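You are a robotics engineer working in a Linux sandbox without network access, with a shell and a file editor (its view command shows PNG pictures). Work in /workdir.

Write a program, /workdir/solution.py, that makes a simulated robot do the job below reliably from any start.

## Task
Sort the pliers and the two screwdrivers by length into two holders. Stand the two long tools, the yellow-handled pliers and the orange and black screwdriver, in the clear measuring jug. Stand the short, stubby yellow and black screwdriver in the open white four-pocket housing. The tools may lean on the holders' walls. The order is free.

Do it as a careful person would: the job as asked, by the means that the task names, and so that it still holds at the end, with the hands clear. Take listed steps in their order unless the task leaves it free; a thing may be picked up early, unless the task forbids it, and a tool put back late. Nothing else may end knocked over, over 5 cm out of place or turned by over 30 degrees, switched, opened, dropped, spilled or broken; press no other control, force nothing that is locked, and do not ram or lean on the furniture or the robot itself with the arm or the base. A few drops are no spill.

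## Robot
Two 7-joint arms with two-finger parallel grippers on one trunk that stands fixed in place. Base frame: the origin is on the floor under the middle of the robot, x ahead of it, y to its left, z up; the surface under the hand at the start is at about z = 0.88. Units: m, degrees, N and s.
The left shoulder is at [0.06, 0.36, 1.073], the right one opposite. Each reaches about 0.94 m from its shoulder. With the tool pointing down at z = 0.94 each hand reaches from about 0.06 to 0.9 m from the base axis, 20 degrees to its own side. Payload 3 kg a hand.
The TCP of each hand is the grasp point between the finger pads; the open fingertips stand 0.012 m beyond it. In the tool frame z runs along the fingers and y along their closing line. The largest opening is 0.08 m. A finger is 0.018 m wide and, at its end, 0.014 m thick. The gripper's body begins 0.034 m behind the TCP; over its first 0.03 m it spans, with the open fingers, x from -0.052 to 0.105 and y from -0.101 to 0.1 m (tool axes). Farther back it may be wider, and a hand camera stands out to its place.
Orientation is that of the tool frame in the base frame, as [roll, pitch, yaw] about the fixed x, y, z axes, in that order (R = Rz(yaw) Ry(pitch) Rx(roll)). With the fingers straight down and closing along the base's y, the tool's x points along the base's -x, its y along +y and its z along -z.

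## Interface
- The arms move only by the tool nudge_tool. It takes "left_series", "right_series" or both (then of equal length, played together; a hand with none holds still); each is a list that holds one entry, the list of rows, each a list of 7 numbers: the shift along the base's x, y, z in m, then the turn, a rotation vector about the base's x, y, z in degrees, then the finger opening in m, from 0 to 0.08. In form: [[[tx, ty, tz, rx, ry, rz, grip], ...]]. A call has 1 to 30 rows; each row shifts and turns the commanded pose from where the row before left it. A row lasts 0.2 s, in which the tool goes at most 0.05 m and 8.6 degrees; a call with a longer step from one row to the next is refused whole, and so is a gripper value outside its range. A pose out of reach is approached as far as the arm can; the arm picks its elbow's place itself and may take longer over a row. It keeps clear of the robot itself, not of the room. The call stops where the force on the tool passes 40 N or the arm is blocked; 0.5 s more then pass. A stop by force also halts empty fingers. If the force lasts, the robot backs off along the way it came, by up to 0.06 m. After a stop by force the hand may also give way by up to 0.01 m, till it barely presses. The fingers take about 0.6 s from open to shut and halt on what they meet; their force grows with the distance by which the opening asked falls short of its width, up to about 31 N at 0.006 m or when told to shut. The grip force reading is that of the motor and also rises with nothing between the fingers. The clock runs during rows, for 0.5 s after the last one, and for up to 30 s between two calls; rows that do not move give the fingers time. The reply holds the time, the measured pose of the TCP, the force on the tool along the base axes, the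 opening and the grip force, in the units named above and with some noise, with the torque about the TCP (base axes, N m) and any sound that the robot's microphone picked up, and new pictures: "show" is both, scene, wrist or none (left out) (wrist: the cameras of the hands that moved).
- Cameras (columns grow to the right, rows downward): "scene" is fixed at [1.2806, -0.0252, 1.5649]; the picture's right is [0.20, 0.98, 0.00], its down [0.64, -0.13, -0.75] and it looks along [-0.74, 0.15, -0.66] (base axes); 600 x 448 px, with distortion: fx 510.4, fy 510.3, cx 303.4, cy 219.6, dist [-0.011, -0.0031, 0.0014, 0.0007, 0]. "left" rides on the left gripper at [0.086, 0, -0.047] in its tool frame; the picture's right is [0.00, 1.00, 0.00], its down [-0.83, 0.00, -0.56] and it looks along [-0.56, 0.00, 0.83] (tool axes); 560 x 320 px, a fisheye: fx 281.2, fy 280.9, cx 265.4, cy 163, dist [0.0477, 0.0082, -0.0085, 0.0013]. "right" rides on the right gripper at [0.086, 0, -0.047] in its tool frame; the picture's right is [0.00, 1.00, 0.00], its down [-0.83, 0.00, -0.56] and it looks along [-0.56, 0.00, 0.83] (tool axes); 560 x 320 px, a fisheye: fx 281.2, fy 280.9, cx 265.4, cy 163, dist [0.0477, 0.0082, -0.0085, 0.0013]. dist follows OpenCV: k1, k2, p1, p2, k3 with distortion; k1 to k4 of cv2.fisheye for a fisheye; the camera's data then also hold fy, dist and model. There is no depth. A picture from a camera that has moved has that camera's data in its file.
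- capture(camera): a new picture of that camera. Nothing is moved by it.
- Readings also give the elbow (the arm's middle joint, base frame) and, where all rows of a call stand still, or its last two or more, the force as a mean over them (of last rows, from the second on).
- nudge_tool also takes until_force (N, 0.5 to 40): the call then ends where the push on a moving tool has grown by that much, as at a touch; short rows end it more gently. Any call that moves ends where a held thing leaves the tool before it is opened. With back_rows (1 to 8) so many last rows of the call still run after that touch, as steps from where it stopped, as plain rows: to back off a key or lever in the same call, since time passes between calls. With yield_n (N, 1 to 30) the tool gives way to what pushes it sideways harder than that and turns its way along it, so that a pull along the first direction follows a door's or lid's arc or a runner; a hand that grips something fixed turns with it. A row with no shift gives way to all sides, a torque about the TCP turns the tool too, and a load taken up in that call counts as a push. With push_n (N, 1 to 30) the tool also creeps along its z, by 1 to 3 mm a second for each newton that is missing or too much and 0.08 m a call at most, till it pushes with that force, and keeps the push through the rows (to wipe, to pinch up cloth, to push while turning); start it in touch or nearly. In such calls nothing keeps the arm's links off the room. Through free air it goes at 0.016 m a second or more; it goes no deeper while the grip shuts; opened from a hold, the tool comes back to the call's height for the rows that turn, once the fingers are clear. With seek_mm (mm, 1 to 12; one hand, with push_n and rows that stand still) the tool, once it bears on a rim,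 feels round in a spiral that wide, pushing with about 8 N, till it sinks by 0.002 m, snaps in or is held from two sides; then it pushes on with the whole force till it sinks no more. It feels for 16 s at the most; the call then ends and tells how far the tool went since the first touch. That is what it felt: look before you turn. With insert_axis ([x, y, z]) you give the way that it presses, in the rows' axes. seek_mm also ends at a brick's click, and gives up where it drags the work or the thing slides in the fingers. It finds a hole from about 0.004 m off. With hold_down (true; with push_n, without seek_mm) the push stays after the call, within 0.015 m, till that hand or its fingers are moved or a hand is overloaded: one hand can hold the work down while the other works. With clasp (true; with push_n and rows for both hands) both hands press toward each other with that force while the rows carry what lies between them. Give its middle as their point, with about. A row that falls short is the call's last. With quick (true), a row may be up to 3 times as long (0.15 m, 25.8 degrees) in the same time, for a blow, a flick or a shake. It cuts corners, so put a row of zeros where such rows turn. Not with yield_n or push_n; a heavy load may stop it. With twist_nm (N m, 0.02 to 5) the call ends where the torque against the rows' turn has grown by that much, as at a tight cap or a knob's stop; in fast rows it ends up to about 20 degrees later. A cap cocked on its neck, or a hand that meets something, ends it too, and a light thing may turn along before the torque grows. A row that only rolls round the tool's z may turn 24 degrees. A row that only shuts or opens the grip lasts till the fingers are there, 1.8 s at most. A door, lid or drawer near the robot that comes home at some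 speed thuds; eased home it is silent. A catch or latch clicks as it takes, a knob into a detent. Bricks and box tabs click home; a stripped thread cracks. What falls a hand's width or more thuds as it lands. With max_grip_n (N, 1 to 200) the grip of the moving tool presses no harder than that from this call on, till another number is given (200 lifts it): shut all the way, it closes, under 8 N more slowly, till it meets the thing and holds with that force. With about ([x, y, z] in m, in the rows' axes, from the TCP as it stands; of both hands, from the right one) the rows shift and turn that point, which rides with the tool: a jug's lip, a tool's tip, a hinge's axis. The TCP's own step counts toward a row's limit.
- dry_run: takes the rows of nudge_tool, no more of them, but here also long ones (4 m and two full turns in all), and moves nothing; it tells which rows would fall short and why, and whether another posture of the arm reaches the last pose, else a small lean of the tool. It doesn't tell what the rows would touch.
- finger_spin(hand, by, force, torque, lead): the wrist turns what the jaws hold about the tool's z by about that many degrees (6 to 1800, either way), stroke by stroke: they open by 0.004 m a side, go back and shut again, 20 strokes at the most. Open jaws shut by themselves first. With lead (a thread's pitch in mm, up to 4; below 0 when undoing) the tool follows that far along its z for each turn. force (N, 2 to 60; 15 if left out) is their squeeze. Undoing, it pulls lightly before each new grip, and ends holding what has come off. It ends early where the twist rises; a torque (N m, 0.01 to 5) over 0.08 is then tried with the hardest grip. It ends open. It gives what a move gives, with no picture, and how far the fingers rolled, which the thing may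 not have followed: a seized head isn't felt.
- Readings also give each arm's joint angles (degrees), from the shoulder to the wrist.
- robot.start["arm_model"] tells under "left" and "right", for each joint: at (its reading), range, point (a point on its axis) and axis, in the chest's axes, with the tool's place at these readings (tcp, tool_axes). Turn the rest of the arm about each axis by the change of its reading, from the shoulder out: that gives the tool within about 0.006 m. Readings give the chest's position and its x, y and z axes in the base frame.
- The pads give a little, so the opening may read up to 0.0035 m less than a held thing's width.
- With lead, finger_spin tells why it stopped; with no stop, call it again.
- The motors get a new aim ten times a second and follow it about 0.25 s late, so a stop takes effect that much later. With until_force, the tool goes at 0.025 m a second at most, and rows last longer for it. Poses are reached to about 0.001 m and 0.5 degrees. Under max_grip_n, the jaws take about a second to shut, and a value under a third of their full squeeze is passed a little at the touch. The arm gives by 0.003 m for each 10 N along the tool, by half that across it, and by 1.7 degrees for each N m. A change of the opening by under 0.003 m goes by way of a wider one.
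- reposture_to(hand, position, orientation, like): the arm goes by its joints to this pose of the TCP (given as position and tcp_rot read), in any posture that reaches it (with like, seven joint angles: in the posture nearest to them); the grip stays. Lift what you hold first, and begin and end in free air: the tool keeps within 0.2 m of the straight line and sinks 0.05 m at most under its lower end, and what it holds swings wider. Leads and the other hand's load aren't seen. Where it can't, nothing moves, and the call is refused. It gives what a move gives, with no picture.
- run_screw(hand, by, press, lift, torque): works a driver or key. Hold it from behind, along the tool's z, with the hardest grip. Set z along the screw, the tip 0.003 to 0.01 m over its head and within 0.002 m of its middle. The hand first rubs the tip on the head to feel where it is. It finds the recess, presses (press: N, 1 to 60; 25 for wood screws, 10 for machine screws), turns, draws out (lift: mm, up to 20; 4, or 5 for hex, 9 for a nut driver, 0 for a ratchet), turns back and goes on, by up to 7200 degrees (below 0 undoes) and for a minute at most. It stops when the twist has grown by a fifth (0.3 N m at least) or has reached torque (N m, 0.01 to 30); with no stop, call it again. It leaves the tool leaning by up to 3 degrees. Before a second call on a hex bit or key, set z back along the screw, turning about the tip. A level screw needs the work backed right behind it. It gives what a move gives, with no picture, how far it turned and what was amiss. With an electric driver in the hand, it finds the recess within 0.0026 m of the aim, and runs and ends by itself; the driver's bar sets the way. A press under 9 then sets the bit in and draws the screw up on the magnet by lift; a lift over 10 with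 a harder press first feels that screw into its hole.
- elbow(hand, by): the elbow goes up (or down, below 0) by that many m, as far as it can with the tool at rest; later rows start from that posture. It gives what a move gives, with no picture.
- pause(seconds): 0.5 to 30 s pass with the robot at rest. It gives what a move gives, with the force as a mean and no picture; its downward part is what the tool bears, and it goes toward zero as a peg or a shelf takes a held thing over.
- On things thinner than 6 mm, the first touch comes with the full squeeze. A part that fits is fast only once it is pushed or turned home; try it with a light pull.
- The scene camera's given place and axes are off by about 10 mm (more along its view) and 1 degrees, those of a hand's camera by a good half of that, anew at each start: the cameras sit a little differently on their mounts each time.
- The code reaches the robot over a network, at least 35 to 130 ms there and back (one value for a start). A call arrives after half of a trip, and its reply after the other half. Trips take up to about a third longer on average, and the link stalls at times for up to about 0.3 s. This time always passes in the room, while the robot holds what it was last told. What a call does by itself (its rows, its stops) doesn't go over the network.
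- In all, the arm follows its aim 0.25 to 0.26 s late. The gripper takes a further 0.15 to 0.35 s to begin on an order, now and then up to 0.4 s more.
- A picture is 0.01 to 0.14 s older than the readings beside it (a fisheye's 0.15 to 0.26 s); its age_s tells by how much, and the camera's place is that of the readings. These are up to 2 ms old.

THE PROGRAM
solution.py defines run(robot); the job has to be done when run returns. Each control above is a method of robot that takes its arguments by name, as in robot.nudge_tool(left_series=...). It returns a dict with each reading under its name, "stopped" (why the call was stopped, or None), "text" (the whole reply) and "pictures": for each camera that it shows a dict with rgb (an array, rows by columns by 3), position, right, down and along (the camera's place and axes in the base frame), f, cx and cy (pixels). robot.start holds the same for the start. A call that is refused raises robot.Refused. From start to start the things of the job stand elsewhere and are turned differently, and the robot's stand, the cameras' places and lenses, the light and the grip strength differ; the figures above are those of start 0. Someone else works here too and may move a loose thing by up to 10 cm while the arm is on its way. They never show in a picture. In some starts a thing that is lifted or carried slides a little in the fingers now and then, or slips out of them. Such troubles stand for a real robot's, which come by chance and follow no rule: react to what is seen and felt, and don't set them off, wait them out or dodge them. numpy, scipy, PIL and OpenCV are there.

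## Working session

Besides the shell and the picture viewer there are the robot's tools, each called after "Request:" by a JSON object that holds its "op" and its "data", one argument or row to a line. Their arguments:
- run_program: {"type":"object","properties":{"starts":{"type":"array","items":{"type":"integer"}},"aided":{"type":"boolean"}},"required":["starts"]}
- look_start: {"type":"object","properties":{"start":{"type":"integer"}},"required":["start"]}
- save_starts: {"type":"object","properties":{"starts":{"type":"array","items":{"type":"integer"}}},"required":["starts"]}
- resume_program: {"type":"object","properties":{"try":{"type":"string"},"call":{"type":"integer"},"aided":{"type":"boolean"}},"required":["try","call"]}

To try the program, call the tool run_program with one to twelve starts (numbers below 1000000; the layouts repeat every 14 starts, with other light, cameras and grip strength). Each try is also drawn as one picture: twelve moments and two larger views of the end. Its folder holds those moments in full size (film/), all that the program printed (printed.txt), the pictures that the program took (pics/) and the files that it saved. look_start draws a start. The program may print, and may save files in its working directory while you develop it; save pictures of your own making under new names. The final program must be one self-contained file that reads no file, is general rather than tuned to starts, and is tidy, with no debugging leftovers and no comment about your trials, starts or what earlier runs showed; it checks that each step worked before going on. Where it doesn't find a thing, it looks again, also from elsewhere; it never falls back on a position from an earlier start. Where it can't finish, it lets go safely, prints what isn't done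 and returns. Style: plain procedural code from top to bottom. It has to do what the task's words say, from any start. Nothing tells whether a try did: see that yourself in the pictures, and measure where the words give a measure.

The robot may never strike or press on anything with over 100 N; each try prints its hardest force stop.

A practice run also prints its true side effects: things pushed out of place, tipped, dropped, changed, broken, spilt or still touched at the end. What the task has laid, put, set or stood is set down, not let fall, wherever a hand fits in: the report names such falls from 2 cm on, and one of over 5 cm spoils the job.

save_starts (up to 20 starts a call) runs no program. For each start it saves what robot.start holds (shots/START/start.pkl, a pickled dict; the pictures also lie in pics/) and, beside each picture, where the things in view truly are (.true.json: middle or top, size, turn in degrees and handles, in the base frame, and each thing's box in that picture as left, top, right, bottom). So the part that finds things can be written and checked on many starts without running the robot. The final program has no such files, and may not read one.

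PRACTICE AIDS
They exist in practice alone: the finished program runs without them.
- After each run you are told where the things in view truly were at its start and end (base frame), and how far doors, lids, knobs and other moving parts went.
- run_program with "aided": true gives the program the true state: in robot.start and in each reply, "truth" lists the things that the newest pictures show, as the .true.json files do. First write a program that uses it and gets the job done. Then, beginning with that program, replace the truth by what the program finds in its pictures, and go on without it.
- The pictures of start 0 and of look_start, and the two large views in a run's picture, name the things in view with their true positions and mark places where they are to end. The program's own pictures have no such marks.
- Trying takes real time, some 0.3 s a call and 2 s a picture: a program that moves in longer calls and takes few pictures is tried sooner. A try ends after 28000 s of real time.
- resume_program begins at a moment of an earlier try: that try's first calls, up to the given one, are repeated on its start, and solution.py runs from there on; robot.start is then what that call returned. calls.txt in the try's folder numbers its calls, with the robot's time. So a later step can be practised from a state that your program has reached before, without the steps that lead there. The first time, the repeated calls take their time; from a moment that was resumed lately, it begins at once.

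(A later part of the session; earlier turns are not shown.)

```bash
cd /workdir && ls && wc -l src/* && cat build.sh && cat src/00_head.py src/10_camera.py
```

```text
build.sh
dev
pics
runs
shots
solution.py
src
start0
   52 src/00_head.py
  165 src/10_camera.py
  286 src/20_find.py
  154 src/30_motion.py
  259 src/40_plan.py
  285 src/50_job.py
 1201 total
#!/bin/bash
# dev: with logger; otherwise the clean program (trace lines stripped)
cd /workdir
if [ "$1" = dev ]; then cat src/*.py dev/shim.py > solution.py; else cat src/*.py | grep -v '^ *trace(' > solution.py; fi
python3 -c "import ast;ast.parse(open('solution.py').read())" && wc -l solution.py
"""Stand the pliers and the long screwdriver in the jug, and the stubby screwdriver in the housing."""
from functools import cache
from itertools import product

import cv2
import numpy as np
from scipy import ndimage
from scipy.optimize import least_squares
from scipy.spatial.distance import cdist
from scipy.spatial.transform import Rotation

X, Y, Z = np.eye(3)
TABLE = 0.88
FLOOR = TABLE + 0.004  # inside both holders
RIMS = {"housing": TABLE + 0.05, "jug": TABLE + 0.145}
OVERHEAD = TABLE + 0.24  # above all that stands on the bench
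RELEASE = 0.012  # by how much the fingers open to let go in a holder
BENCH = (0.34, 1.08, -0.62, 0.66)  # searched area: x from, x to, y from, y to
SIDES = {"left": 1, "right": -1}
DOWNWARD = np.diag([1.0, -1.0, -1.0])
RANDOM = np.random.default_rng(0)

# Where the left hand takes its pictures of the bench, mirrored for the right: x, y, z, turn from rest, pitch.
VIEWPOINTS = [(0.56, 0.1, 1.2, 0, 0), (0.68, 0.02, 1.18, 50, 5), (0.76, 0.2, 1.18, 0, -5),
              (0.68, 0.22, 1.18, -85, 15), (0.64, 0.38, 1.2, 80, 25), (0.45, 0.42, 1.22, 0, 0)]

# A tool's frame has its origin at the butt, x toward the tip and z up as it lies. Its outline lists
# (distance from the butt, offset to both sides, radius); its bands tell where it is painted or dark.
TOOLS = {
    "stubby screwdriver": dict(
        holder="housing", paint="yellow", length=0.095, width=0.036, lying=0.016, end_grip=0.018, middle_grip=0.024, typical=0.55, hinge=0,
        outline=[(0, 0, 0.006), (0.003, 0, 0.012), (0.01, 0, 0.0175), (0.03, 0, 0.017), (0.042, 0, 0.0135),
                 (0.053, 0, 0.0135), (0.055, 0, 0.003), (0.095, 0, 0.003)],
        painted=[(0, 0.01), (0.042, 0.054)], dark=[(0.01, 0.042), (0.08, 0.095)]),
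    "pliers": dict(
        holder="jug", paint="yellow", length=0.173, width=0.055, lying=0.008, end_grip=0.022, middle_grip=0.075, typical=0.9, hinge=0.138,
        outline=[(0, 0.0205, 0.0055), (0.045, 0.0205, 0.0065), (0.06, 0.019, 0.0068), (0.08, 0.0165, 0.007),
                 (0.101, 0.0148, 0.0075), (0.104, 0.013, 0.004), (0.12, 0.006, 0.006), (0.158, 0.006, 0.006),
                 (0.173, 0.003, 0.004)],
        painted=[(0, 0.102)], dark=[]),
    "long screwdriver": dict(
        holder="jug", paint="orange", length=0.204, width=0.034, lying=0.0155, end_grip=0.028, middle_grip=0.05, typical=0.7, hinge=0,
        outline=[(0, 0, 0.006), (0.004, 0, 0.012), (0.014, 0, 0.0165), (0.058, 0, 0.016), (0.078, 0, 0.0125),
                 (0.102, 0, 0.0125), (0.105, 0, 0.003), (0.204, 0, 0.003)],
        painted=[(0, 0.016), (0.078, 0.104)], dark=[(0.016, 0.078), (0.189, 0.204)]),
}

STATE = {}  # the latest readings
ORDERED = {"left": 0.08, "right": 0.08}  # the opening that each hand was last told
HELD = {}  # for a hand that holds a tool: its name and its pose in the hand
WORLD = {}  # what has been found: each tool's pose, each holder's (x, y, yaw), the clutter and the known bench
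MOUNT = {name: np.zeros(6) for name in ("scene", "left", "right")}  # shift and turn of each camera from its given place


# ---------------------------------------------------------------- geometry and pictures

def turn(axis, degrees):
    return Rotation.from_rotvec(np.radians(degrees) * np.asarray(axis, float)).as_matrix()


def unit(vectors):
    return vectors / (np.linalg.norm(vectors, axis=-1, keepdims=True) + 1e-12)


def compass(degrees):
    return np.stack([np.cos(np.radians(degrees)), np.sin(np.radians(degrees)), np.zeros_like(degrees)], axis=-1)


def bearing(vectors):
    return np.degrees(np.arctan2(vectors[..., 1], vectors[..., 0]))


def wrap(degrees):
    return (degrees + 180) % 360 - 180


def ramp(values, zero, one):
    return np.clip((values - zero) / (one - zero), 0, 1)


def around(point, reach):
    return point[0] - reach, point[0] + reach, point[1] - reach, point[1] + reach


def compose(pose, local):
    """A pose (place, axes) given within another one, in the outer frame."""
    return pose[0] + pose[1] @ local[0], pose[1] @ local[1]


def inverse(pose):
    return -pose[1].T @ pose[0], pose[1].T


def shifted(pose, shift):
    return pose[0] + shift, pose[1]


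def apart(pose, other):
    """Distance and angle between two poses."""
    return np.linalg.norm(pose[0] - other[0]), np.degrees(Rotation.from_matrix(pose[1] @ other[1].T).magnitude())


def hand_parts(opening):
    """The hand in its tool frame as rounded boxes (middle, half sizes, radius); the first two are the pads."""
    pads = [(0, side * (opening / 2 + 0.007), -0.002, 0.009, 0.007, 0.014, 0) for side in (1, -1)]
    knuckles = [(0, side * (opening / 2 + 0.016), -0.029, 0.0105, 0.012, 0.012, 0) for side in (1, -1)]
    body = [(0, 0, -0.05, 0.018, 0.097, 0.012, 0.004), (0, 0, -0.076, 0.021, 0.091, 0.016, 0.01),
            (-0.041, 0, -0.07, 0.011, 0.016, 0.023, 0), (0, 0, -0.18, 0, 0, 0.07, 0.048)]
    camera = [(0.0925, 0, -0.07, 0, 0.008, 0, 0.021), (0.055, 0, -0.09, 0.03, 0.015, 0.01, 0)]
    return np.array(pads + knuckles + body + camera)


def camera_pose(view):
    """Place and axes (rows: right, down, along) of a picture's camera, with its mount corrected."""
    axes = np.array([view["right"], view["down"], view["along"]])
    mount = MOUNT[view["camera"]]
    return view["position"] + mount[:3] @ axes, Rotation.from_rotvec(mount[3:]).as_matrix() @ axes


def project(view, points):
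    """Columns and rows of points in a picture; points beside or behind the camera fall far outside."""
    place, axes = camera_pose(view)
    x, y, z = np.moveaxis(((points - place) @ axes.T).astype(np.float32), -1, 0)
    k = view["dist"].astype(np.float32)
    if view["model"] == "fisheye":
        radius = np.hypot(x, y) + 1e-9
        angle = np.minimum(np.arctan2(radius, z), 1.4)
        a2 = angle * angle
        scale = angle * (1 + a2 * (k[0] + a2 * (k[1] + a2 * (k[2] + a2 * k[3])))) / radius
        u, v = x * scale, y * scale
    else:
        depth = np.maximum(z, 0.6 * np.hypot(x, y) + 1e-9)
        x, y = x / depth, y / depth
        r2 = x * x + y * y
        scale = 1 + r2 * (k[0] + r2 * (k[1] + r2 * k[4]))
        u = x * scale + 2 * k[2] * x * y + k[3] * (r2 + 2 * x * x)
        v = y * scale + k[2] * (r2 + 2 * y * y) + 2 * k[3] * x * y
    return u * np.float32(view["f"]) + np.float32(view["cx"]), v * np.float32(view["fy"]) + np.float32(view["cy"])


def sample(image, pixels):
    return cv2.remap(image, *pixels, cv2.INTER_LINEAR)


def level_grid(area, height, step):
    """Points of a level plane; rows run along x and columns along y."""
    x, y = np.meshgrid(np.arange(area[0], area[1], step), np.arange(area[2], area[3], step), indexing="ij")
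    return np.dstack([x, y, np.full_like(x, height)])


def make_view(picture, camera, hands):
    """Prepare a picture: take out the colour cast, map its colours and mask the hands, each (pose, opening)."""
    view = dict(picture, camera=camera)
    view["position"], view["dist"] = np.array(picture["position"]), np.array(picture["dist"])
    rgb = picture["rgb"].astype(np.float32) + 4
    cast = np.median((rgb / rgb.mean(axis=2, keepdims=True)).reshape(-1, 3), axis=0).astype(np.float32)
    rgb /= cast
    view["light"] = np.log(rgb.mean(axis=2))
    red, green, blue = np.moveaxis(rgb, 2, 0)
    view["yellow"] = ramp(1 - blue / green, 0.15, 0.42) * ramp(red / green, 0.9, 1.02) * ramp(red / green, 1.5, 1.35)
    view["orange"] = ramp(1 - green / red, 0.12, 0.33) * ramp(blue / green, 0.98, 0.86)
    view["dark"] = ramp(np.median(view["light"]) - view["light"], 0.05, 0.7) * ramp(blue / red, 0.5, 0.75)
    view["clear"] = np.zeros(rgb.shape[:2], np.float32)
    view["clear"][2:-2, 2:-2] = 1
    signs = np.array(list(product((-1, 1), repeat=3)))
    for (place, axes), opening in hands:
        for part in hand_parts(opening):
            corners = place + (part[:3] + signs * (part[3:6] + part[6] + 0.002)) @ axes.T
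            if (unit(corners - view["position"]) @ view["along"]).min() > 0.3:
                cv2.fillConvexPoly(view["clear"], cv2.convexHull(np.column_stack(project(view, corners)).astype(np.int32)), 0)
    return view


def calibrate(views):
    """Correct the cameras' mounts so that the sight lines to features seen in several pictures meet."""
    step = 0.0013
    grid = level_grid((BENCH[0], BENCH[1] + 0.15, *BENCH[2:]), TABLE + 0.03, step)
    sift, features = cv2.SIFT_create(contrastThreshold=0.02), []
    for view in views:
        pixels = project(view, grid)
        image = np.clip((sample(view["light"], pixels) - np.median(view["light"])) * 90 + 140, 0, 255).astype(np.uint8)
        mask = cv2.erode((sample(view["clear"], pixels) > 0.9).astype(np.uint8), np.ones((9, 9)))
        found = {point.pt: cv2.KeyPoint(*point.pt, point.size, 0, point.response, point.octave)
                 for point in sift.detect(image, mask) if point.size < 12}
        found, looks = sift.compute(image, list(found.values()))
        if len(found) > 10:
            spots = grid[0, 0] + step * np.array([(point.pt[1], point.pt[0], 0) for point in found])
            place, axes = camera_pose(view)
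            features.append((view, spots, unit((spots - place) @ axes.T), unit(looks)))
    pairs = []
    for index, (view_a, spots_a, rays_a, looks_a) in enumerate(features):
        for view_b, spots_b, rays_b, looks_b in features[:index]:
            if np.linalg.norm(view_a["position"] - view_b["position"]) < 0.05:
                continue
            likeness = looks_a @ looks_b.T - (np.linalg.norm(spots_a[:, None] - spots_b, axis=2) > 0.07)
            partner = likeness.argmax(axis=1)
            second, first = np.sort(likeness, axis=1)[:, -2:].T
            good = (likeness.argmax(axis=0)[partner] == np.arange(len(partner))) & (first > 0.88)
            good &= 1 - first < 0.6 * (1 - second)
            if good.sum() > 3:
                pairs.append((view_a, rays_a[good], view_b, rays_b[partner[good]]))

    def misses(mounts):
        MOUNT.update(zip(MOUNT, mounts.reshape(-1, 6)))
        result = [mounts / np.tile([0.01, 0.01, 0.01, 0.02, 0.02, 0.02], 3) * 0.2]
        for view_a, rays_a, view_b, rays_b in pairs:
            (place_a, axes_a), (place_b, axes_b) = camera_pose(view_a), camera_pose(view_b)
            a, b, base = rays_a @ axes_a, rays_b @ axes_b, place_b - place_a
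            normal_a, normal_b = np.cross(base, a), np.cross(base, b)
            spread = np.sqrt((normal_a ** 2 + normal_b ** 2).sum(axis=1))
            result.append(view_a["f"] * (normal_a * b).sum(axis=1) / spread)
        return np.concatenate(result)

    mounts = np.concatenate(list(MOUNT.values()))
    for tolerance in (4.0, 1.2, 0.4):
        mounts = least_squares(misses, mounts, loss="cauchy", f_scale=tolerance, x_scale=0.01, max_nfev=12).x
    return int((np.abs(misses(mounts)[18:]) < 0.6).sum())
```

```bash
cd /workdir && cat src/20_find.py
```

```text
# ---------------------------------------------------------------- finding things

def optimise(score, spread, rounds=12, count=100):
    """Offsets, drawn at first with the given spread about zero, that make a batched score largest."""
    centre, spread = np.zeros(len(spread)), np.array(spread, float)
    shape, best = np.diag(spread), (-np.inf, centre)
    for _ in range(rounds):
        trials = centre + RANDOM.normal(size=(count, len(shape))) @ shape
        trials[0], trials[1] = centre, best[1]
        scores = score(trials)
        elite = trials[np.argsort(-scores)[:count // 8]]
        best = float(scores.max()), elite[0]
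        centre = elite.mean(axis=0)
        shape = np.vstack([(elite - centre) / np.sqrt(len(elite)), 0.45 * shape])
    return best


def template_peaks(layers, step, angles, count):
    """Best (x, y, yaw) of a flat template. A layer is (field, points, weights); complex ones hold doubled directions."""
    best, best_yaw = -np.inf, 0
    for yaw in angles:
        total = 0
        for field, points, weights in layers:
            cells = np.rint(points[:, :2] @ turn(Z, yaw)[:2, :2].T / step).astype(int)
            half = np.abs(cells).max()
            kernel = np.zeros((2 * half + 1,) * 2, complex)
            directed = np.iscomplexobj(field)
            np.add.at(kernel, tuple((cells + half).T), weights * (np.exp(2j * np.radians(yaw)) if directed else 1))
            for part in (np.real, np.imag) if directed else (np.real,):
                total = total + cv2.filter2D(part(field).astype(np.float32), -1, part(kernel).astype(np.float32),
                                             borderType=cv2.BORDER_CONSTANT)
        best_yaw, best = np.where(total > best, yaw, best_yaw), np.maximum(total, best)
    peaks = np.argwhere(best == ndimage.maximum_filter(best, int(0.04 / step)))
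    peaks = peaks[np.argsort(-best[tuple(peaks.T)])[:count]]
    return [(BENCH[0] + row * step, BENCH[2] + column * step, float(best_yaw[row, column])) for row, column in peaks]


def tool_stations(tool, step):
    """Cross-sections along a tool in its own frame: centres, radii, and how the centres move as its hinge opens."""
    along, offset, radius = np.array(tool["outline"]).T
    s = np.arange(step / 2, tool["length"], step)
    sides = (1, -1) if tool["hinge"] else (1,)
    centres = np.vstack([np.column_stack([s, side * np.interp(s, along, offset), 0 * s]) for side in sides])
    levers = np.sign(centres[:, 1:2]) * np.abs(tool["hinge"] - centres[:, :1]) * Y * np.radians(1)
    return centres, np.tile(np.interp(s, along, radius), len(sides)), levers


@cache
def tool_probes(name):
    """Points on and just beside a tool: centres, levers, steps across and toward the eye, weights of paint and dark."""
    tool = TOOLS[name]
    centres, radii, levers = tool_stations(tool, 0.002 if tool["dark"] else 0.004)
    painted, dark = (np.any([(centres[:, 0] > a) & (centres[:, 0] < b) for a, b in bands + [(0, 0)]], axis=0)
                     for bands in (tool["painted"], tool["dark"]))
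    bordering = np.convolve(painted, np.ones(5), "same") > 0
    probes = []
    for centre, radius, lever, is_painted, is_dark, borders in zip(centres, radii, levers, painted, dark, bordering):
        if not (borders or is_dark):
            continue
        for share in (-0.72, 0, 0.72):
            probes.append([*centre, *lever, share * radius, np.sqrt(1 - share ** 2) * radius,
                           1 if is_painted else -0.6 * borders, is_dark])
        for side in (-1, 1):
            probes.append([*centre, *lever, side * (radius + 0.003), 0, -0.75 * is_painted, -0.75 * is_dark])
        if centre[0] == centres[0, 0]:
            probes += [[*(centre - X * back), *lever, across, 0, -0.6, 0]
                       for back in (0.003, 0.005) for across in (-0.003, 0, 0.003)]
    centres, levers, steps, weights = np.split(np.array(probes), (3, 6, 8), axis=1)
    return centres, levers, steps, weights / np.maximum(np.maximum(weights, 0).sum(axis=0), 1)


def cap_match(view, tool, butts, axes):
    """How well a picture shows the painted end of a screwdriver's handle as a disc, and how much of that is seen."""
    ring = compass(np.arange(0, 360, 30))[:, :2]
    steps = np.vstack([0.3 * ring, 0.72 * ring, 1.2 * ring]) * tool["width"] / 2
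    weights = np.repeat((1 / 36, 1 / 18, -1 / 14), len(ring))
    sight = unit(butts - camera_pose(view)[0])
    across = unit(np.cross(sight, view["down"]))
    pixels = project(view, (butts + 0.007 * axes)[:, None] + steps @ np.stack([across, np.cross(sight, across)], axis=1))
    clear = sample(view["clear"], pixels)
    return (sample(view[tool["paint"]], pixels) * clear) @ weights, clear @ np.maximum(weights, 0)


def tool_match(views, name, butts, frames, spreads):
    """How well each pose of a tool explains the pictures: about 1 where it is, about 0 elsewhere."""
    tool = TOOLS[name]
    centres, levers, steps, weights = tool_probes(name)
    centres = butts[:, None] + (centres + spreads[:, None, None] * levers) @ frames.transpose(0, 2, 1)
    axes, total = frames[:, :, 0], 0
    for view in views:
        sight = unit(butts - camera_pose(view)[0])
        across = unit(np.cross(sight, axes))
        pixels = project(view, centres + steps @ np.stack([across, np.cross(across, axes)], axis=1))
        clear = sample(view["clear"], pixels)
        match = (sample(view[tool["paint"]], pixels) * clear) @ weights[:, 0] / tool["typical"]
        if tool["dark"]:
            match *= 0.7 + 0.5 * np.clip((sample(view["dark"], pixels) * clear) @ weights[:, 1], 0, 0.7)
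        result = np.array([match, clear @ np.maximum(weights[:, 0], 0)])
        end_on = ramp((sight * axes).sum(axis=1), 0.7, 0.9) * (not tool["hinge"])
        total = total + result + (end_on * (cap_match(view, tool, butts, axes) - result) if end_on.any() else 0)
    return total[0] / np.maximum(total[1], 0.6)


def best_views(views, point, count):
    """The views that show a point nearest, leaving out those that do not show it."""
    showing = [view for view in views if sample(view["clear"], project(view, point[None, None]))[0, 0] > 0.5]
    return sorted(showing, key=lambda view: np.linalg.norm(view["position"] - point) / view["f"])[:count] or views[:1]


def fit_tool(views, name, pose, pivot, basis, shifts, turns, opening=0, rounds=12):
    """Refine a tool's pose by shifts along and turns about a basis' axes through a pivot, and by opening its hinge."""
    def moved(offsets):
        turned = Rotation.from_rotvec(offsets[:, 3:6] @ basis.T, degrees=True).as_matrix()
        spreads = np.clip(spread_of(pose) + offsets[:, 6], 0, 16)
        return pivot + offsets[:, :3] @ basis.T + turned @ (pose[0] - pivot), turned @ pose[1], spreads

    sizes = [*shifts, *turns, opening if TOOLS[name]["hinge"] else 0]
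    score, offset = optimise(lambda offsets: tool_match(views, name, *moved(offsets)), sizes, rounds)
    return score, tuple(part[0] for part in moved(offset[None]))


def spread_of(pose):
    """By how many degrees each handle of a hinged tool stands open; a pose without that entry is shut."""
    return pose[2] if len(pose) > 2 else 0.0


def spreads_of(name):
    return (0, 4, 8, 12) if TOOLS[name]["hinge"] else (0,)


def find_lying_tool(views, name, raised=0.0):
    """Score and pose of a tool that lies on the bench, or on something about so much higher."""
    tool, step = TOOLS[name], 0.003
    height = TABLE + tool["lying"] + raised
    grid, paint, seen = level_grid(BENCH, height + 0.005, step), 0, 0
    for view in views:
        pixels = project(view, grid)
        clear = sample(view["clear"], pixels)
        paint, seen = paint + sample(view[tool["paint"]], pixels) * clear, seen + clear
    centres, levers, steps, weights = tool_probes(name)
    middle, fits = tool["painted"][-1][1] / 2, []
    for spread in spreads_of(name):
        layer = paint / np.maximum(seen, 1), centres + spread * levers + steps[:, :1] * Y - middle * X, weights[:, 0]
        for (x, y, yaw), flip in product(template_peaks([layer], step, range(0, 360, 10), 2 if spread else 3), (0, 180)):
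            pivot, frame = np.array([x, y, height]), turn(Z, yaw + flip)
            near = best_views(views, pivot, 5)
            fits.append((*fit_tool(near, name, (pivot - middle * frame[:, 0], frame, spread), pivot, frame,
                                   (0.004, 0.004, raised and 0.012), (0, raised and 15, 6), 1, 4 if raised else 3), near))
    _, pose, near = max(fits, key=lambda fit: fit[0])
    return fit_tool(near, name, pose, pose[0] + middle * pose[1][:, 0], pose[1],
                    (0.003, 0.002, raised and 0.008), (raised and 8, raised and 8, 3), 1)


def find_standing_tool(views, name, holder):
    """Score and pose of a tool that has its tip on the floor of a holder."""
    x, y, yaw = WORLD[holder]
    length, count = TOOLS[name]["length"], 5000
    room, most = ((0.095, 0.032, 0), 55) if holder == "housing" else ((0.025, 0.025, 0), 30)
    tips = (RANDOM.uniform(-1, 1, (count, 3)) * room) @ turn(Z, yaw).T + (x, y, FLOOR)
    frames = Rotation.from_euler("ZYZ", RANDOM.uniform(0, (360, most, 360), (count, 3)), degrees=True).as_matrix() @ turn(Y, 90)
    poses = tips - length * frames[:, :, 0], frames, RANDOM.choice(spreads_of(name), count)
    near = best_views(views, np.array([x, y, RIMS[holder]]), 6)

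    def refined(pose, rounds):
        level = np.column_stack([X, Y, pose[1][:, 0]])
        return fit_tool(near, name, pose, pose[0] + length * pose[1][:, 0], level, (0.005, 0.005, 0), (2.5, 2.5, 12), 2, rounds)

    fits = [refined([part[index] for part in poses], 5) for index in np.argsort(-tool_match(near, name, *poses))[:6]]
    return refined(max(fits, key=lambda fit: fit[0])[1], 12)


def is_standing(name):
    """Whether a tool, as last seen, stands in its holder."""
    holder = TOOLS[name]["holder"]
    if name not in WORLD or holder not in WORLD:
        return False
    (butt, frame), (x, y, yaw) = WORLD[name][:2], WORLD[holder]
    middle = (butt + TOOLS[name]["length"] / 2 * frame[:, 0] - (x, y, 0)) @ turn(Z, yaw)
    inside = (np.abs(middle[:2]) < (0.1, 0.037)).all() if holder == "housing" else np.hypot(*middle[:2]) < 0.052
    return bool(inside and -frame[2, 0] > np.cos(np.radians(45)))


def edge_field(views, area, height, step, kind):
    """Mean over the views of the edges in a level plane, as complex directions.

    "line": any edge, by its doubled angle; "ridge": bright lines, likewise; "step": edges with their sign.
    """
    grid, total, seen = level_grid(area, height, step), 0, 0
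    for view in views:
        pixels = project(view, grid)
        clear = cv2.erode(np.floor(sample(view["clear"], pixels) + 0.01), np.ones((3, 3) if kind == "step" else (7, 7)))
        light = cv2.GaussianBlur(sample(view["light"], pixels), (0, 0), max(0.0012 / step, 0.6))
        gx, gy = np.gradient(light * np.float32(0.002 / step))
        if kind == "ridge":
            (gxx, gxy), gyy = np.gradient(gx), np.gradient(gy, axis=1)
            field, floor = (gyy - gxx - 2j * gxy) * np.float32(0.002 / step), 0.03
        elif kind == "line":
            field, floor = (gx + 1j * gy) ** 2, 0.012 ** 2
        else:
            field, floor = gx + 1j * gy, 0.02
        total, seen = total + clear * field / (np.abs(field) + floor), seen + clear
    return total / (seen + (3 if kind == "step" else 1))


def holder_outlines(name):
    """A holder's level edges in its own frame: (height, kind of edge, points, directions across the edge)."""
    def straight(start, end):
        points = np.linspace(start, end, int(np.linalg.norm(np.subtract(end, start)) / 0.003))
        return np.column_stack([points, np.full(len(points), bearing(np.subtract(end, start)) + 90)])

    def ring(radius):
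        angle = np.linspace(-np.pi, np.pi, 90, endpoint=False)
        points = radius(angle) * np.exp(1j * angle)
        across = np.angle(np.roll(points, -1) - np.roll(points, 1), deg=True) + 90
        return np.column_stack([points.real, points.imag, across])

    if name == "housing":
        a, b = 0.0985, 0.0355
        rim = [straight((-a, s * b), (a, s * b)) for s in (1, -1)] + [straight((s * a, -b), (s * a, b)) for s in (1, -1)]
        dividers = [straight((x, -0.025), (x, 0.025)) for x in (-0.0485, 0, 0.0485)]
        return [(TABLE + 0.049, "ridge", np.vstack(rim)), (TABLE + 0.03, "ridge", np.vstack(dividers))]
    rim = ring(lambda angle: 0.0585 + 0.0115 * ramp(np.abs(angle), 2.3, np.pi) ** 2)
    handle = [straight((0.064, side), (0.09, side)) for side in (0.009, -0.009)]
    base = [ring(lambda angle, r=r: r)[::2] for r in (0.038, 0.041, 0.046)]
    return [(TABLE + 0.144, "line", np.vstack([rim, *handle])), (TABLE + 0.003, "line", np.vstack(base))]


def fit_holder(views, name, guess, reach=0.004):
    """Score and (x, y, yaw) of a holder close to a guess."""
    area, step, layers = around(guess, 0.13), 0.001, []
    for height, kind, edges in holder_outlines(name):
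        field = edge_field(views, area, height, step, kind)
        layers.append((cv2.GaussianBlur(np.dstack([field.real, field.imag]).astype(np.float32), (0, 0), 1.0), edges))

    def score(offsets):
        x, y, yaw = (offsets + guess).T[:, :, None]
        parts = []
        for field, edges in layers:
            points = (edges[:, 0] + 1j * edges[:, 1]) * np.exp(1j * np.radians(yaw)) + (x - area[0]) + 1j * (y - area[2])
            found = sample(field, (np.float32(points.imag / step), np.float32(points.real / step)))
            doubled = 2 * np.radians(edges[:, 2] + yaw)
            parts.append((found[..., 0] * np.cos(doubled) + found[..., 1] * np.sin(doubled)).mean(axis=1))
        return np.mean(parts, axis=0)

    value, offset = optimise(score, (reach, reach, 4 if name == "housing" else 0), 8)
    if name == "jug":
        turns = offset + np.arange(0, 360, 5)[:, None] * Z
        guess = guess + turns[score(turns).argmax()]
        value, offset = optimise(score, (0.001, 0.001, 4), 6)
    return value, guess + offset


def find_holder(views, name):
    """Score and (x, y, yaw) of the housing or the jug; the jug's yaw points to its handle."""
    step, layers = 0.0025, []
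    for height, kind, edges in holder_outlines(name):
        field = edge_field(views, BENCH, height, step, kind)
        layers.append((ndimage.gaussian_filter(field, 0.6), edges, np.exp(2j * np.radians(edges[:, 2])) / len(edges)))
    angles = range(0, 180, 4) if name == "housing" else range(0, 360, 45)
    fits = [fit_holder(best_views(views, np.array([x, y, TABLE + 0.03]), 8), name, np.array([x, y, yaw]))
            for x, y, yaw in template_peaks(layers, step, angles, 3)]
    return max(fits, key=lambda fit: fit[0])


def find_clutter(views):
    """Points on the upper edges of whatever stands on the bench: where the edges of many pictures coincide."""
    step, heights = 0.003, np.arange(TABLE - 0.006, TABLE + 0.23, 0.005)
    agreement = np.array([cv2.GaussianBlur(np.abs(edge_field(views, BENCH, height, step, "step")), (0, 0), 0.8)
                          for height in heights])
    cells = np.argwhere((agreement > 0.38) & (agreement == ndimage.maximum_filter1d(agreement, 7, axis=0)))
    values = agreement[tuple(cells.T)]
    points = np.column_stack([BENCH[0] + cells[:, 1] * step, BENCH[2] + cells[:, 2] * step, heights[cells[:, 0]]])
    wins = seen = 0
    for view in views:
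        best = np.zeros_like(view["clear"])
        pixels = tuple(np.clip(np.rint(part).astype(int), 0, size - 1) for part, size in zip(project(view, points)[::-1], best.shape))
        np.maximum.at(best, pixels, values)
        wins = wins + view["clear"][pixels] * (values > cv2.dilate(best, np.ones((3, 3)))[pixels] - 0.04)
        seen = seen + view["clear"][pixels]
    sure = (wins >= 3) & (wins > seen / 2) & (points[:, 2] > TABLE + 0.02)
    solid = np.zeros(agreement.shape, bool)
    solid[tuple(cells[sure].T)] = True
    labels = ndimage.label(ndimage.maximum_filter(solid, (1, 2, 2)), np.ones((3, 3, 3)))[0][tuple(cells[sure].T)]
    return points[sure][np.bincount(labels)[labels] >= 120]
```

```bash
cd /workdir && cat src/30_motion.py src/40_plan.py
```

```text
# ---------------------------------------------------------------- moving the arms

def attitude(heading, roll=0, pitch=0):
    """Axes of a hand whose camera side faces the heading; pitch tilts the fingers from straight down to that side."""
    return Rotation.from_euler("ZXY", [heading, roll, -pitch], degrees=True).as_matrix() @ DOWNWARD


def hand_pose(hand):
    return np.array(STATE[hand + "_position"]), Rotation.from_euler("xyz", STATE[hand + "_tcp_rot"], degrees=True).as_matrix()


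def other_hand(hand):
    return "right" if hand == "left" else "left"


def shoulder(hand):
    return np.array([0.06, 0.36 * SIDES[hand], 1.073])


def rest_pose(hand):
    return np.array([0.45, 0.42 * SIDES[hand], 1.22]), attitude(180)


def wrist_place(hand, pose):
    along = pose[1][..., 2]
    flange = pose[0] - 0.207 * along
    back = shoulder(hand) - flange
    return flange + 0.088 * unit(back - along * (back * along).sum(axis=-1, keepdims=True))


def hand_angles(hand, pose, last_joint=-45):
    """Heading, roll and pitch, the heading in the turn that goes with about this angle of the last joint."""
    heading, roll, pitch = Rotation.from_matrix(pose[1] @ DOWNWARD).as_euler("ZXY", degrees=True).T
    expected = bearing(pose[0] - shoulder(hand)) + 180 + SIDES[hand] * last_joint
    return expected + wrap(heading - expected), roll, -pitch


def poses_along(hand, path, step, swing):
    """Poses from the present one through those of a path, at most a step and a swing apart."""
    poses = [hand_pose(hand)]
    last = np.array([*poses[0][0], *hand_angles(hand, poses[0], STATE[hand + "_joint angles"][6])])
    for pose in path:
        goal = np.array([*pose[0], *hand_angles(hand, pose)])
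        if abs(wrap(goal[3] - last[3])) < 12:
            goal[3] = last[3] + wrap(goal[3] - last[3])
        count = int(max(np.linalg.norm(goal[:3] - last[:3]) / step, np.linalg.norm(goal[3:] - last[3:]) / swing)) + 1
        poses += [(values[:3], attitude(*values[3:])) for values in np.linspace(last, goal, count + 1)[1:]]
        last = goal
    return poses


def series(hand, poses):
    rows = [[*(b[0] - a[0]).tolist(), *Rotation.from_matrix(b[1] @ a[1].T).as_rotvec(degrees=True).tolist(), ORDERED[hand]]
            for a, b in zip(poses, poses[1:])]
    return {hand + "_series": [rows]}


def in_reach(robot, hand, path):
    try:
        return "every row is in reach" in robot.dry_run(**series(hand, poses_along(hand, path, 1.0, 35)))["text"]
    except robot.Refused:
        return False


def still_holding(hand):
    """Whether a hand holds its tool; one that has slipped out is forgotten."""
    if hand in HELD and STATE[hand + "_grip_width"] < 0.5 * TOOLS[HELD[hand][0]]["width"]:
        print(f"The {HELD.pop(hand)[0]} slipped out of the {hand} hand.")
    return hand in HELD


def move(robot, hand, path, step=0.04, **options):
    """Take a hand through the poses of a path; tells whether it arrived with all that it held."""
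    loaded = hand in HELD
    poses = poses_along(hand, path, step, min(7, 240 * step))
    poses.append(poses[-1])
    for first in range(0, len(poses) - 1, 20):
        part = poses[first:first + 21]
        try:
            STATE.update(robot.nudge_tool(**series(hand, part), **options))
        except robot.Refused:
            return False
        distance, angle = apart(hand_pose(hand), part[-1])
        if still_holding(hand) != loaded or STATE["stopped"] or distance > 0.012 or angle > 4:
            return False
    return True


def move_gently(robot, hand, pose, force):
    """Go to a pose precisely and slowly, stopping at a touch."""
    for _ in range(2):
        distance, angle = apart(hand_pose(hand), pose)
        if (distance > 0.0008 or angle > 0.6) and not move(robot, hand, [pose], 0.01, until_force=force):
            return False
    return True


def set_fingers(robot, hand, opening):
    ORDERED[hand] = float(np.clip(opening, 0, 0.08))
    STATE.update(robot.nudge_tool(**series(hand, [hand_pose(hand)] * 5)))


def tool_spheres(name, pose):
    centres, radii, levers = tool_stations(TOOLS[name], 0.006)
    return np.column_stack([pose[0] + (centres + spread_of(pose) * levers) @ pose[1].T, radii])


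def part_bottoms(pose, opening):
    parts, up = hand_parts(opening), pose[1][2]
    return pose[0][2] + parts[:, :3] @ up - parts[:, 3:6] @ np.abs(up) - parts[:, 6]


def raised(pose, height, load=None):
    """The pose, lifted if need be so that the hand and its load (name, pose in the hand) are above a height."""
    lowest = part_bottoms(pose, 0.08).min()
    if load:
        spheres = tool_spheres(load[0], compose(pose, load[1]))
        lowest = min(lowest, (spheres[:, 2] - spheres[:, 3]).min())
    return shifted(pose, max(0, height - lowest) * Z)


def routes(hand, goal, height, load=None):
    """Paths to a goal that cross the bench above a height: straight, or with the turn made where the arm is at ease."""
    start, end = raised(hand_pose(hand), height, load), raised(goal, height, load)
    yield [start, end, goal]
    for radius in (0.58, 0.48):
        turning = []
        for pose in (start, end):
            heading = hand_angles(hand, pose)[0]
            pitch = hand_angles(hand, start)[2] if load else 0
            place = shoulder(hand) * (1, 1, 0) + radius * compass(bearing(pose[0] - shoulder(hand))) + TABLE * Z
            turning.append(raised((place, attitude(heading, 0, pitch)), height, load))
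        yield [start, *turning, end, goal]


def find_route(robot, hand, goal, onward=(), height=OVERHEAD, load=None):
    """A path to the goal that the arm can follow, and go on from through the onward poses; None if there is none."""
    return next((path for path in routes(hand, goal, height, load) if in_reach(robot, hand, [*path, *onward])), None)


def park(robot, hand):
    """Take an empty hand up and aside, and its arm into the usual posture."""
    goal, usual = rest_pose(hand), robot.start[hand + "_joint angles"]
    if apart(hand_pose(hand), goal)[0] > 0.01 or apart(hand_pose(hand), goal)[1] > 3:
        move(robot, hand, find_route(robot, hand, goal) or [raised(hand_pose(hand), OVERHEAD)])
    ORDERED[hand] = 0.08
    twisted = np.abs(np.subtract(STATE[hand + "_joint angles"], usual)[[2, 4]]).max() > 35
    if (twisted or apart(hand_pose(hand), goal)[0] > 0.02) and hand_pose(hand)[0][2] > OVERHEAD:
        try:
            STATE.update(robot.reposture_to(hand=hand, position=goal[0].tolist(), orientation=[180, 0, 180], like=list(usual)))
        except robot.Refused:
            print(f"The {hand} arm could not take its usual posture.")


# ---------------------------------------------------------------- planning

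def holder_spheres(name):
    """A holder's upper edges, and the jug's wall and handle, as spheres (x, y, z, radius)."""
    x, y, yaw = WORLD[name]
    spheres = [(u, v, height, 0.0015) for height, _, edges in holder_outlines(name) for u, v, _ in edges[::2]]
    if name == "jug":
        spheres += [(*(0.0375 + 0.021 * share) * compass(angle)[:2], FLOOR + 0.14 * share, 0.0015)
                    for share in np.linspace(0.1, 0.9, 9) for angle in range(0, 360, 12)]
        spheres += [(radius, 0, RIMS[name] - 0.014, 0.014) for radius in (0.075, 0.085, 0.095)]
    spheres = np.array(spheres)
    spheres[:, :3] = spheres[:, :3] @ turn(Z, yaw).T + (x, y, 0)
    return spheres


def obstacles(handled):
    """All that is known to be on the bench besides the handled tool, as spheres."""
    return np.vstack([WORLD["clutter"], *(holder_spheres(name) for name in RIMS if name in WORLD),
                      *(tool_spheres(name, WORLD[name]) for name in TOOLS if name in WORLD and name != handled)])


def sphere_gap(spheres, others):
    return (cdist(spheres[:, :3], others[:, :3]) - spheres[:, 3:] - others[:, 3]).min()


def hand_gap(hand, poses, opening, spheres):
    """Least distance from the hand and wrist at these poses to the spheres and, the pads apart, to the bench."""
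    parts, gap = hand_parts(opening).astype(np.float32), 0.03
    for pose in poses:
        bottoms, wrist = part_bottoms(pose, opening), wrist_place(hand, pose)
        local = ((spheres[:, :3] - pose[0]) @ pose[1]).astype(np.float32)
        near = (np.abs(local - (0.03, 0, -0.13)) < (0.13, 0.15, 0.19)).all(axis=1) & (spheres[:, 2] > bottoms.min() - 0.05)
        beyond = np.abs(local[near, None] - parts[:, :3]) - parts[:, 3:6]
        distances = np.linalg.norm(np.maximum(beyond, 0), axis=2) + np.minimum(beyond.max(axis=2), 0)
        gap = min(gap, (distances - parts[:, 6] - spheres[near, 3:]).min(initial=1), bottoms[2:].min() - TABLE + 0.005,
                  sphere_gap(np.array([[*wrist, 0.065]]), spheres), wrist[2] - 0.06 - TABLE)
    return gap


def gap_cost(gap, least=0.003, ample=0.018):
    return np.inf if gap < least else 4 * ramp(gap, ample, least) ** 2


def reach_cost(hand, pose):
    """How near the arm comes to its limits at one pose or many: stretched, folded, twisted or tilted."""
    stretch = np.linalg.norm(wrist_place(hand, pose) - shoulder(hand), axis=-1)
    middle = bearing(pose[0] - shoulder(hand)) + 180 - 45 * SIDES[hand]
    twist = np.abs(wrap(hand_angles(hand, pose)[0] - middle))
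    tilt = np.degrees(np.arccos(np.clip(-pose[1][..., 2, 2], -1, 1)))
    cost = 3 * ramp(stretch, 0.63, 0.715) ** 2 + 3 * ramp(stretch, 0.38, 0.28) + 3 * ramp(twist, 135, 175) + 2 * ramp(tilt, 48, 72)
    return np.where((stretch > 0.715) | (stretch < 0.28) | (twist > 175) | (tilt > 72), np.inf, cost)


def grasp_opening(name, grip):
    return min(0.08, TOOLS[name]["width"] + 0.024 + abs(np.sin(np.radians(grip[1]))) * 0.04)


def grasp_pose(name, lying, grip):
    """The hand's pose at a tool for a grip: (distance from the butt, heading, roll, pitch) in the tool's frame."""
    pose = compose(lying, (grip[0] * X, attitude(*grip[1:])))
    return shifted(pose, max(0, TABLE + 0.002 - part_bottoms(pose, grasp_opening(name, grip))[:2].min()) * Z)


def seated(name, lying, pose):
    """A tool's pose in the hand once the fingers have shut on it and drawn it into line."""
    butt, frame = compose(inverse(pose), lying)
    axis, across = unit(frame[:, 0] * (1, 0, 1)), Y * np.sign(frame[1, 1])
    return butt * (1, 0, 1), np.column_stack([axis, across, np.cross(axis, across)])


def tipping_path(name, lying, pose):
    """Poses that raise a tool's butt while its tip stays low, so that its weight cannot turn it in the fingers."""
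    held, axis = seated(name, lying, pose), lying[1][:, 0]
    tip = lying[0] + TOOLS[name]["length"] * axis
    path = []
    for angle in np.linspace(0, max(0, 58 - np.degrees(np.arcsin(-axis[2]))), 5)[1:]:
        tipped = pose[0], turn(unit(np.cross(Z, axis)), angle) @ pose[1]
        butt, frame = compose(tipped, held)
        path.append(shifted(tipped, (tip[2] + 0.003 - butt[2] - TOOLS[name]["length"] * frame[2, 0]) * Z))
    return path


def grasp_cost(name, lying, hand, grip, spheres, tipping):
    """Cost of coming down on a tool with a grip, and of tipping it up afterwards if that is wanted."""
    pose = grasp_pose(name, lying, grip)
    outline = tool_spheres(name, (np.zeros(3), np.eye(3), spread_of(lying)))
    if (outline[:, 1] + outline[:, 3])[np.abs(outline[:, 0] - grip[0]) < 0.012].max() > 0.036:
        return np.inf
    cost = max(reach_cost(hand, pose), reach_cost(hand, shifted(pose, 0.1 * Z)))
    if np.isfinite(cost):
        poses = [shifted(pose, height * Z) for height in (0, 0.02, 0.045, 0.07, 0.1, 0.13, 0.17)]
        poses += tipping_path(name, lying, pose) if tipping else []
        cost += gap_cost(hand_gap(hand, poses, grasp_opening(name, grip), spheres))
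    return cost


def grasp_route(robot, name, lying, hand, grip, tipping):
    pose = grasp_pose(name, lying, grip)
    return find_route(robot, hand, shifted(pose, 0.09 * Z), [pose, *(tipping_path(name, lying, pose) if tipping else [])])


def stances(name, holder, count):
    """Random ways to stand a tool tip down in a holder, close to how it will come to rest: butts, frames and costs."""
    x, y, yaw = WORLD[holder]
    spin = RANDOM.uniform(0, 360, count)
    if holder == "housing":
        corner = RANDOM.choice((-1, 1), (count, 3)) * (1, 1, 0)
        toward, lean = unit(corner) @ turn(Z, yaw).T, np.full(count, 13.0)
        tips = (corner * (0.083, 0.02, 0)) @ turn(Z, yaw).T - toward * 0.046 * np.tan(np.radians(lean))[:, None]
        costs = np.zeros(count)
    else:
        toward, lean = compass(RANDOM.uniform(0, 360, count)), RANDOM.uniform(4, 24, count)
        back, aside = RANDOM.uniform(-0.005, 0.025, count), RANDOM.uniform(-0.026, 0.026, count)
        tips = aside[:, None] * np.cross(Z, toward) - back[:, None] * toward
        resting = np.degrees(np.arctan2(back + np.sqrt(0.043 ** 2 - aside ** 2), RIMS[holder] - FLOOR))
        costs = np.where((np.hypot(back, aside) > 0.028) | (lean > resting - 2), np.inf, (resting - lean) / 8 + np.abs(aside) / 0.03)
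        if name == "pliers":
            costs += 2 * np.abs(np.sin(np.radians(spin - bearing(toward))))
    frames = (Rotation.from_rotvec(np.cross(Z, toward) * lean[:, None], degrees=True)
              * Rotation.from_rotvec(spin[:, None] * Z, degrees=True)).as_matrix() @ turn(Y, 90)
    return tips + (x, y, FLOOR) - TOOLS[name]["length"] * frames[:, :, 0], frames, costs


def entry_height(name):
    """Height that a tool's tip has to clear at its holder: the rim, and the tools that stand in it already."""
    holder = TOOLS[name]["holder"]
    tops = [tool_spheres(other, WORLD[other])[:, 2].max() + 0.008
            for other in TOOLS if other != name and TOOLS[other]["holder"] == holder and is_standing(other)]
    return max([RIMS[holder], *tops]) + 0.015


def insertion(name, stance, held):
    """The hand's poses with the tool over its holder, down on its floor, and moved over to lean as in the stance."""
    leaning, axis = compose(stance, inverse(held)), stance[1][:, 0]
    down = shifted(leaning, (0.011 if TOOLS[name]["holder"] == "housing" else 0) * unit(axis * (1, 1, 0)))
    return shifted(down, axis * (entry_height(name) - FLOOR) / axis[2]), down, leaning


def placements(name, hand, held):
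    """Stances that a hand can give a tool held like this without touching anything, as (cost, stance), best first."""
    holder, spheres = TOOLS[name]["holder"], obstacles(name)
    butts, frames, costs = stances(name, holder, 400 if holder == "housing" else 12000)
    axes = frames @ held[1].T
    places, rise = butts - axes @ held[0], frames[:, :, 0] * (entry_height(name) - FLOOR) / frames[:, 2:, 0]
    costs += np.maximum(reach_cost(hand, (places, axes)), reach_cost(hand, (places + rise, axes)))
    inside = spheres[np.linalg.norm(spheres[:, :2] - WORLD[holder][:2], axis=1) < 0.12]
    found, checked = [], 0
    for index in np.argsort(costs):
        if not np.isfinite(costs[index]) or checked == 120:
            break
        stance, cost = (butts[index], frames[index]), costs[index]
        if holder == "jug":
            passing = np.vstack([tool_spheres(name, shifted(stance, share * rise[index])) for share in (0, 0.15, 0.4)])
            cost += gap_cost(sphere_gap(passing, inside), 0.002, 0.008)
        if np.isfinite(cost):
            checked += 1
            entry, down, leaning = insertion(name, stance, held)
            poses = [leaning, *((place, down[1]) for place in np.linspace(down[0], entry[0], 5)),
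                     shifted(entry, 0.03 * Z), shifted(entry, 0.06 * Z)]
            cost += gap_cost(hand_gap(hand, poses, TOOLS[name]["width"] + RELEASE, spheres), 0.002, 0.014)
        if np.isfinite(cost):
            found.append((cost, stance))
    return sorted(found, key=lambda entry: entry[0])


def carrying_route(robot, hand, goal, onward, load):
    """Like find_route, with a load that has to pass clear of what stands on the bench."""
    spheres = obstacles(load[0])
    for height in (RIMS["jug"] + 0.015, RIMS["jug"] + 0.05, OVERHEAD):
        for path in routes(hand, goal, height, load):
            crossing = [pose for pose in poses_along(hand, path[:-1], 0.03, 12) if raised(pose, height - 0.01, load)[0][2] == pose[0][2]]
            if hand_gap(hand, crossing, 0.06, spheres) < 0.01 or min(
                    sphere_gap(tool_spheres(load[0], compose(pose, load[1])), spheres) for pose in crossing) < 0.01:
                break
            if in_reach(robot, hand, [*path, *onward]):
                return path
        else:
            return None
    return None


def choose_placement(robot, name, hand, held, options):
    """The best of the placements that the arm can reach from where it is, as (stance, path to its entry), or None."""
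    tried = []
    for _, stance in options:
        entry, pose, _ = insertion(name, stance, held)
        if len(tried) < 6 and all(apart(pose, other)[1] > 12 for other in tried):
            tried.append(pose)
            path = carrying_route(robot, hand, entry, [pose], (name, held))
            if path:
                return stance, path
    return None


def standing_ways(name):
    """Hands and end grips with which a tool could be stood in its holder: (cost, hand, grip, pose in hand, placements)."""
    ways, level = [], (Z * (TABLE + TOOLS[name]["lying"]), np.eye(3))
    for hand, pitch in product(SIDES, (45, 36, 26)):
        grip = TOOLS[name]["end_grip"], 0, 0, pitch
        held = seated(name, level, grasp_pose(name, level, grip))
        options = placements(name, hand, held)
        if options:
            ways.append((options[0][0] + (45 - pitch) / 40, hand, grip, held, options))
    return ways


def choose_way(robot, name, lying, ways, worst):
    """Hand and grip of the best way that takes a tool from where it lies into its holder, or None."""
    spheres = obstacles(name)
    costs = [cost + grasp_cost(name, lying, hand, grip, spheres, True) for cost, hand, grip, _, _ in ways]
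    for index in np.argsort(costs):
        _, hand, grip, held, options = ways[index]
        if costs[index] < worst and grasp_route(robot, name, lying, hand, grip, True):
            if choose_placement(robot, name, hand, held, options):
                return hand, grip
            options.clear()
    return None


def free_spots(name, count):
    """Random poses in which a tool would lie on the bench well clear of everything else."""
    tool, spheres, (low, high) = TOOLS[name], obstacles(name) * (1, 1, 0, 1), WORLD["bench"]
    spots = []
    for middle, yaw in zip(RANDOM.uniform(low, high, (count, 2)), RANDOM.uniform(0, 360, count)):
        spot = np.append(middle, TABLE + tool["lying"]) - tool["length"] / 2 * compass(yaw), turn(Z, yaw)
        outline = tool_spheres(name, spot) * (1, 1, 0, 1)
        if (outline[:, :2] > low).all() and (outline[:, :2] < high).all() and sphere_gap(outline, spheres) > 0.025:
            spots.append(spot)
    return spots


def choose_relay(robot, name, ways):
    """Hand, middle grip and spot for moving a tool to where one of the ways can take it; None if there is none."""
    tool, spheres, lying = TOOLS[name], obstacles(name), WORLD[name]
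    carriers = []
    for hand, shift, side, skew, roll, pitch in product(SIDES, (0, -0.2, 0.2, 0.35), (0, 180), (0, -25, 25), (0, -10, 10), (0, -25, 25)):
        grip = tool["middle_grip"] * (1 + shift), side + skew, roll, pitch
        oddness = 2 * abs(shift) + abs(skew) / 12 + abs(roll) / 6 + abs(pitch) / 30
        if oddness < 4:
            carriers.append((oddness + grasp_cost(name, lying, hand, grip, spheres, False), hand, grip))
    spots = []
    for spot in free_spots(name, 1200):
        ease = [cost + reach_cost(hand, grasp_pose(name, spot, grip)) if options else np.inf for cost, hand, grip, _, options in ways]
        cost, hand, grip, _, _ = ways[int(np.argmin(ease))]
        if np.isfinite(min(ease)):
            cost += grasp_cost(name, spot, hand, grip, spheres, True) + 2 * ramp(spot[0][0], WORLD["bench"][0][0] + 0.08, WORLD["bench"][0][0])
            spots.append((cost + 2 * apart(spot, lying)[0] + apart(spot, lying)[1] / 200, spot))
    spots = sorted(spots, key=lambda entry: entry[0])[:80]
    for cost, hand, grip in sorted(carriers)[:8]:
        if np.isfinite(cost) and grasp_route(robot, name, lying, hand, grip, False):
            costs = [cost + grasp_cost(name, spot, hand, grip, spheres, False) for cost, spot in spots]
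            for index in np.argsort(costs)[:5]:
                spot = spots[index][1]
                if (np.isfinite(costs[index]) and grasp_route(robot, name, spot, hand, grip, False)
                        and choose_way(robot, name, spot, ways, np.inf)):
                    return hand, grip, spot
    return None
```

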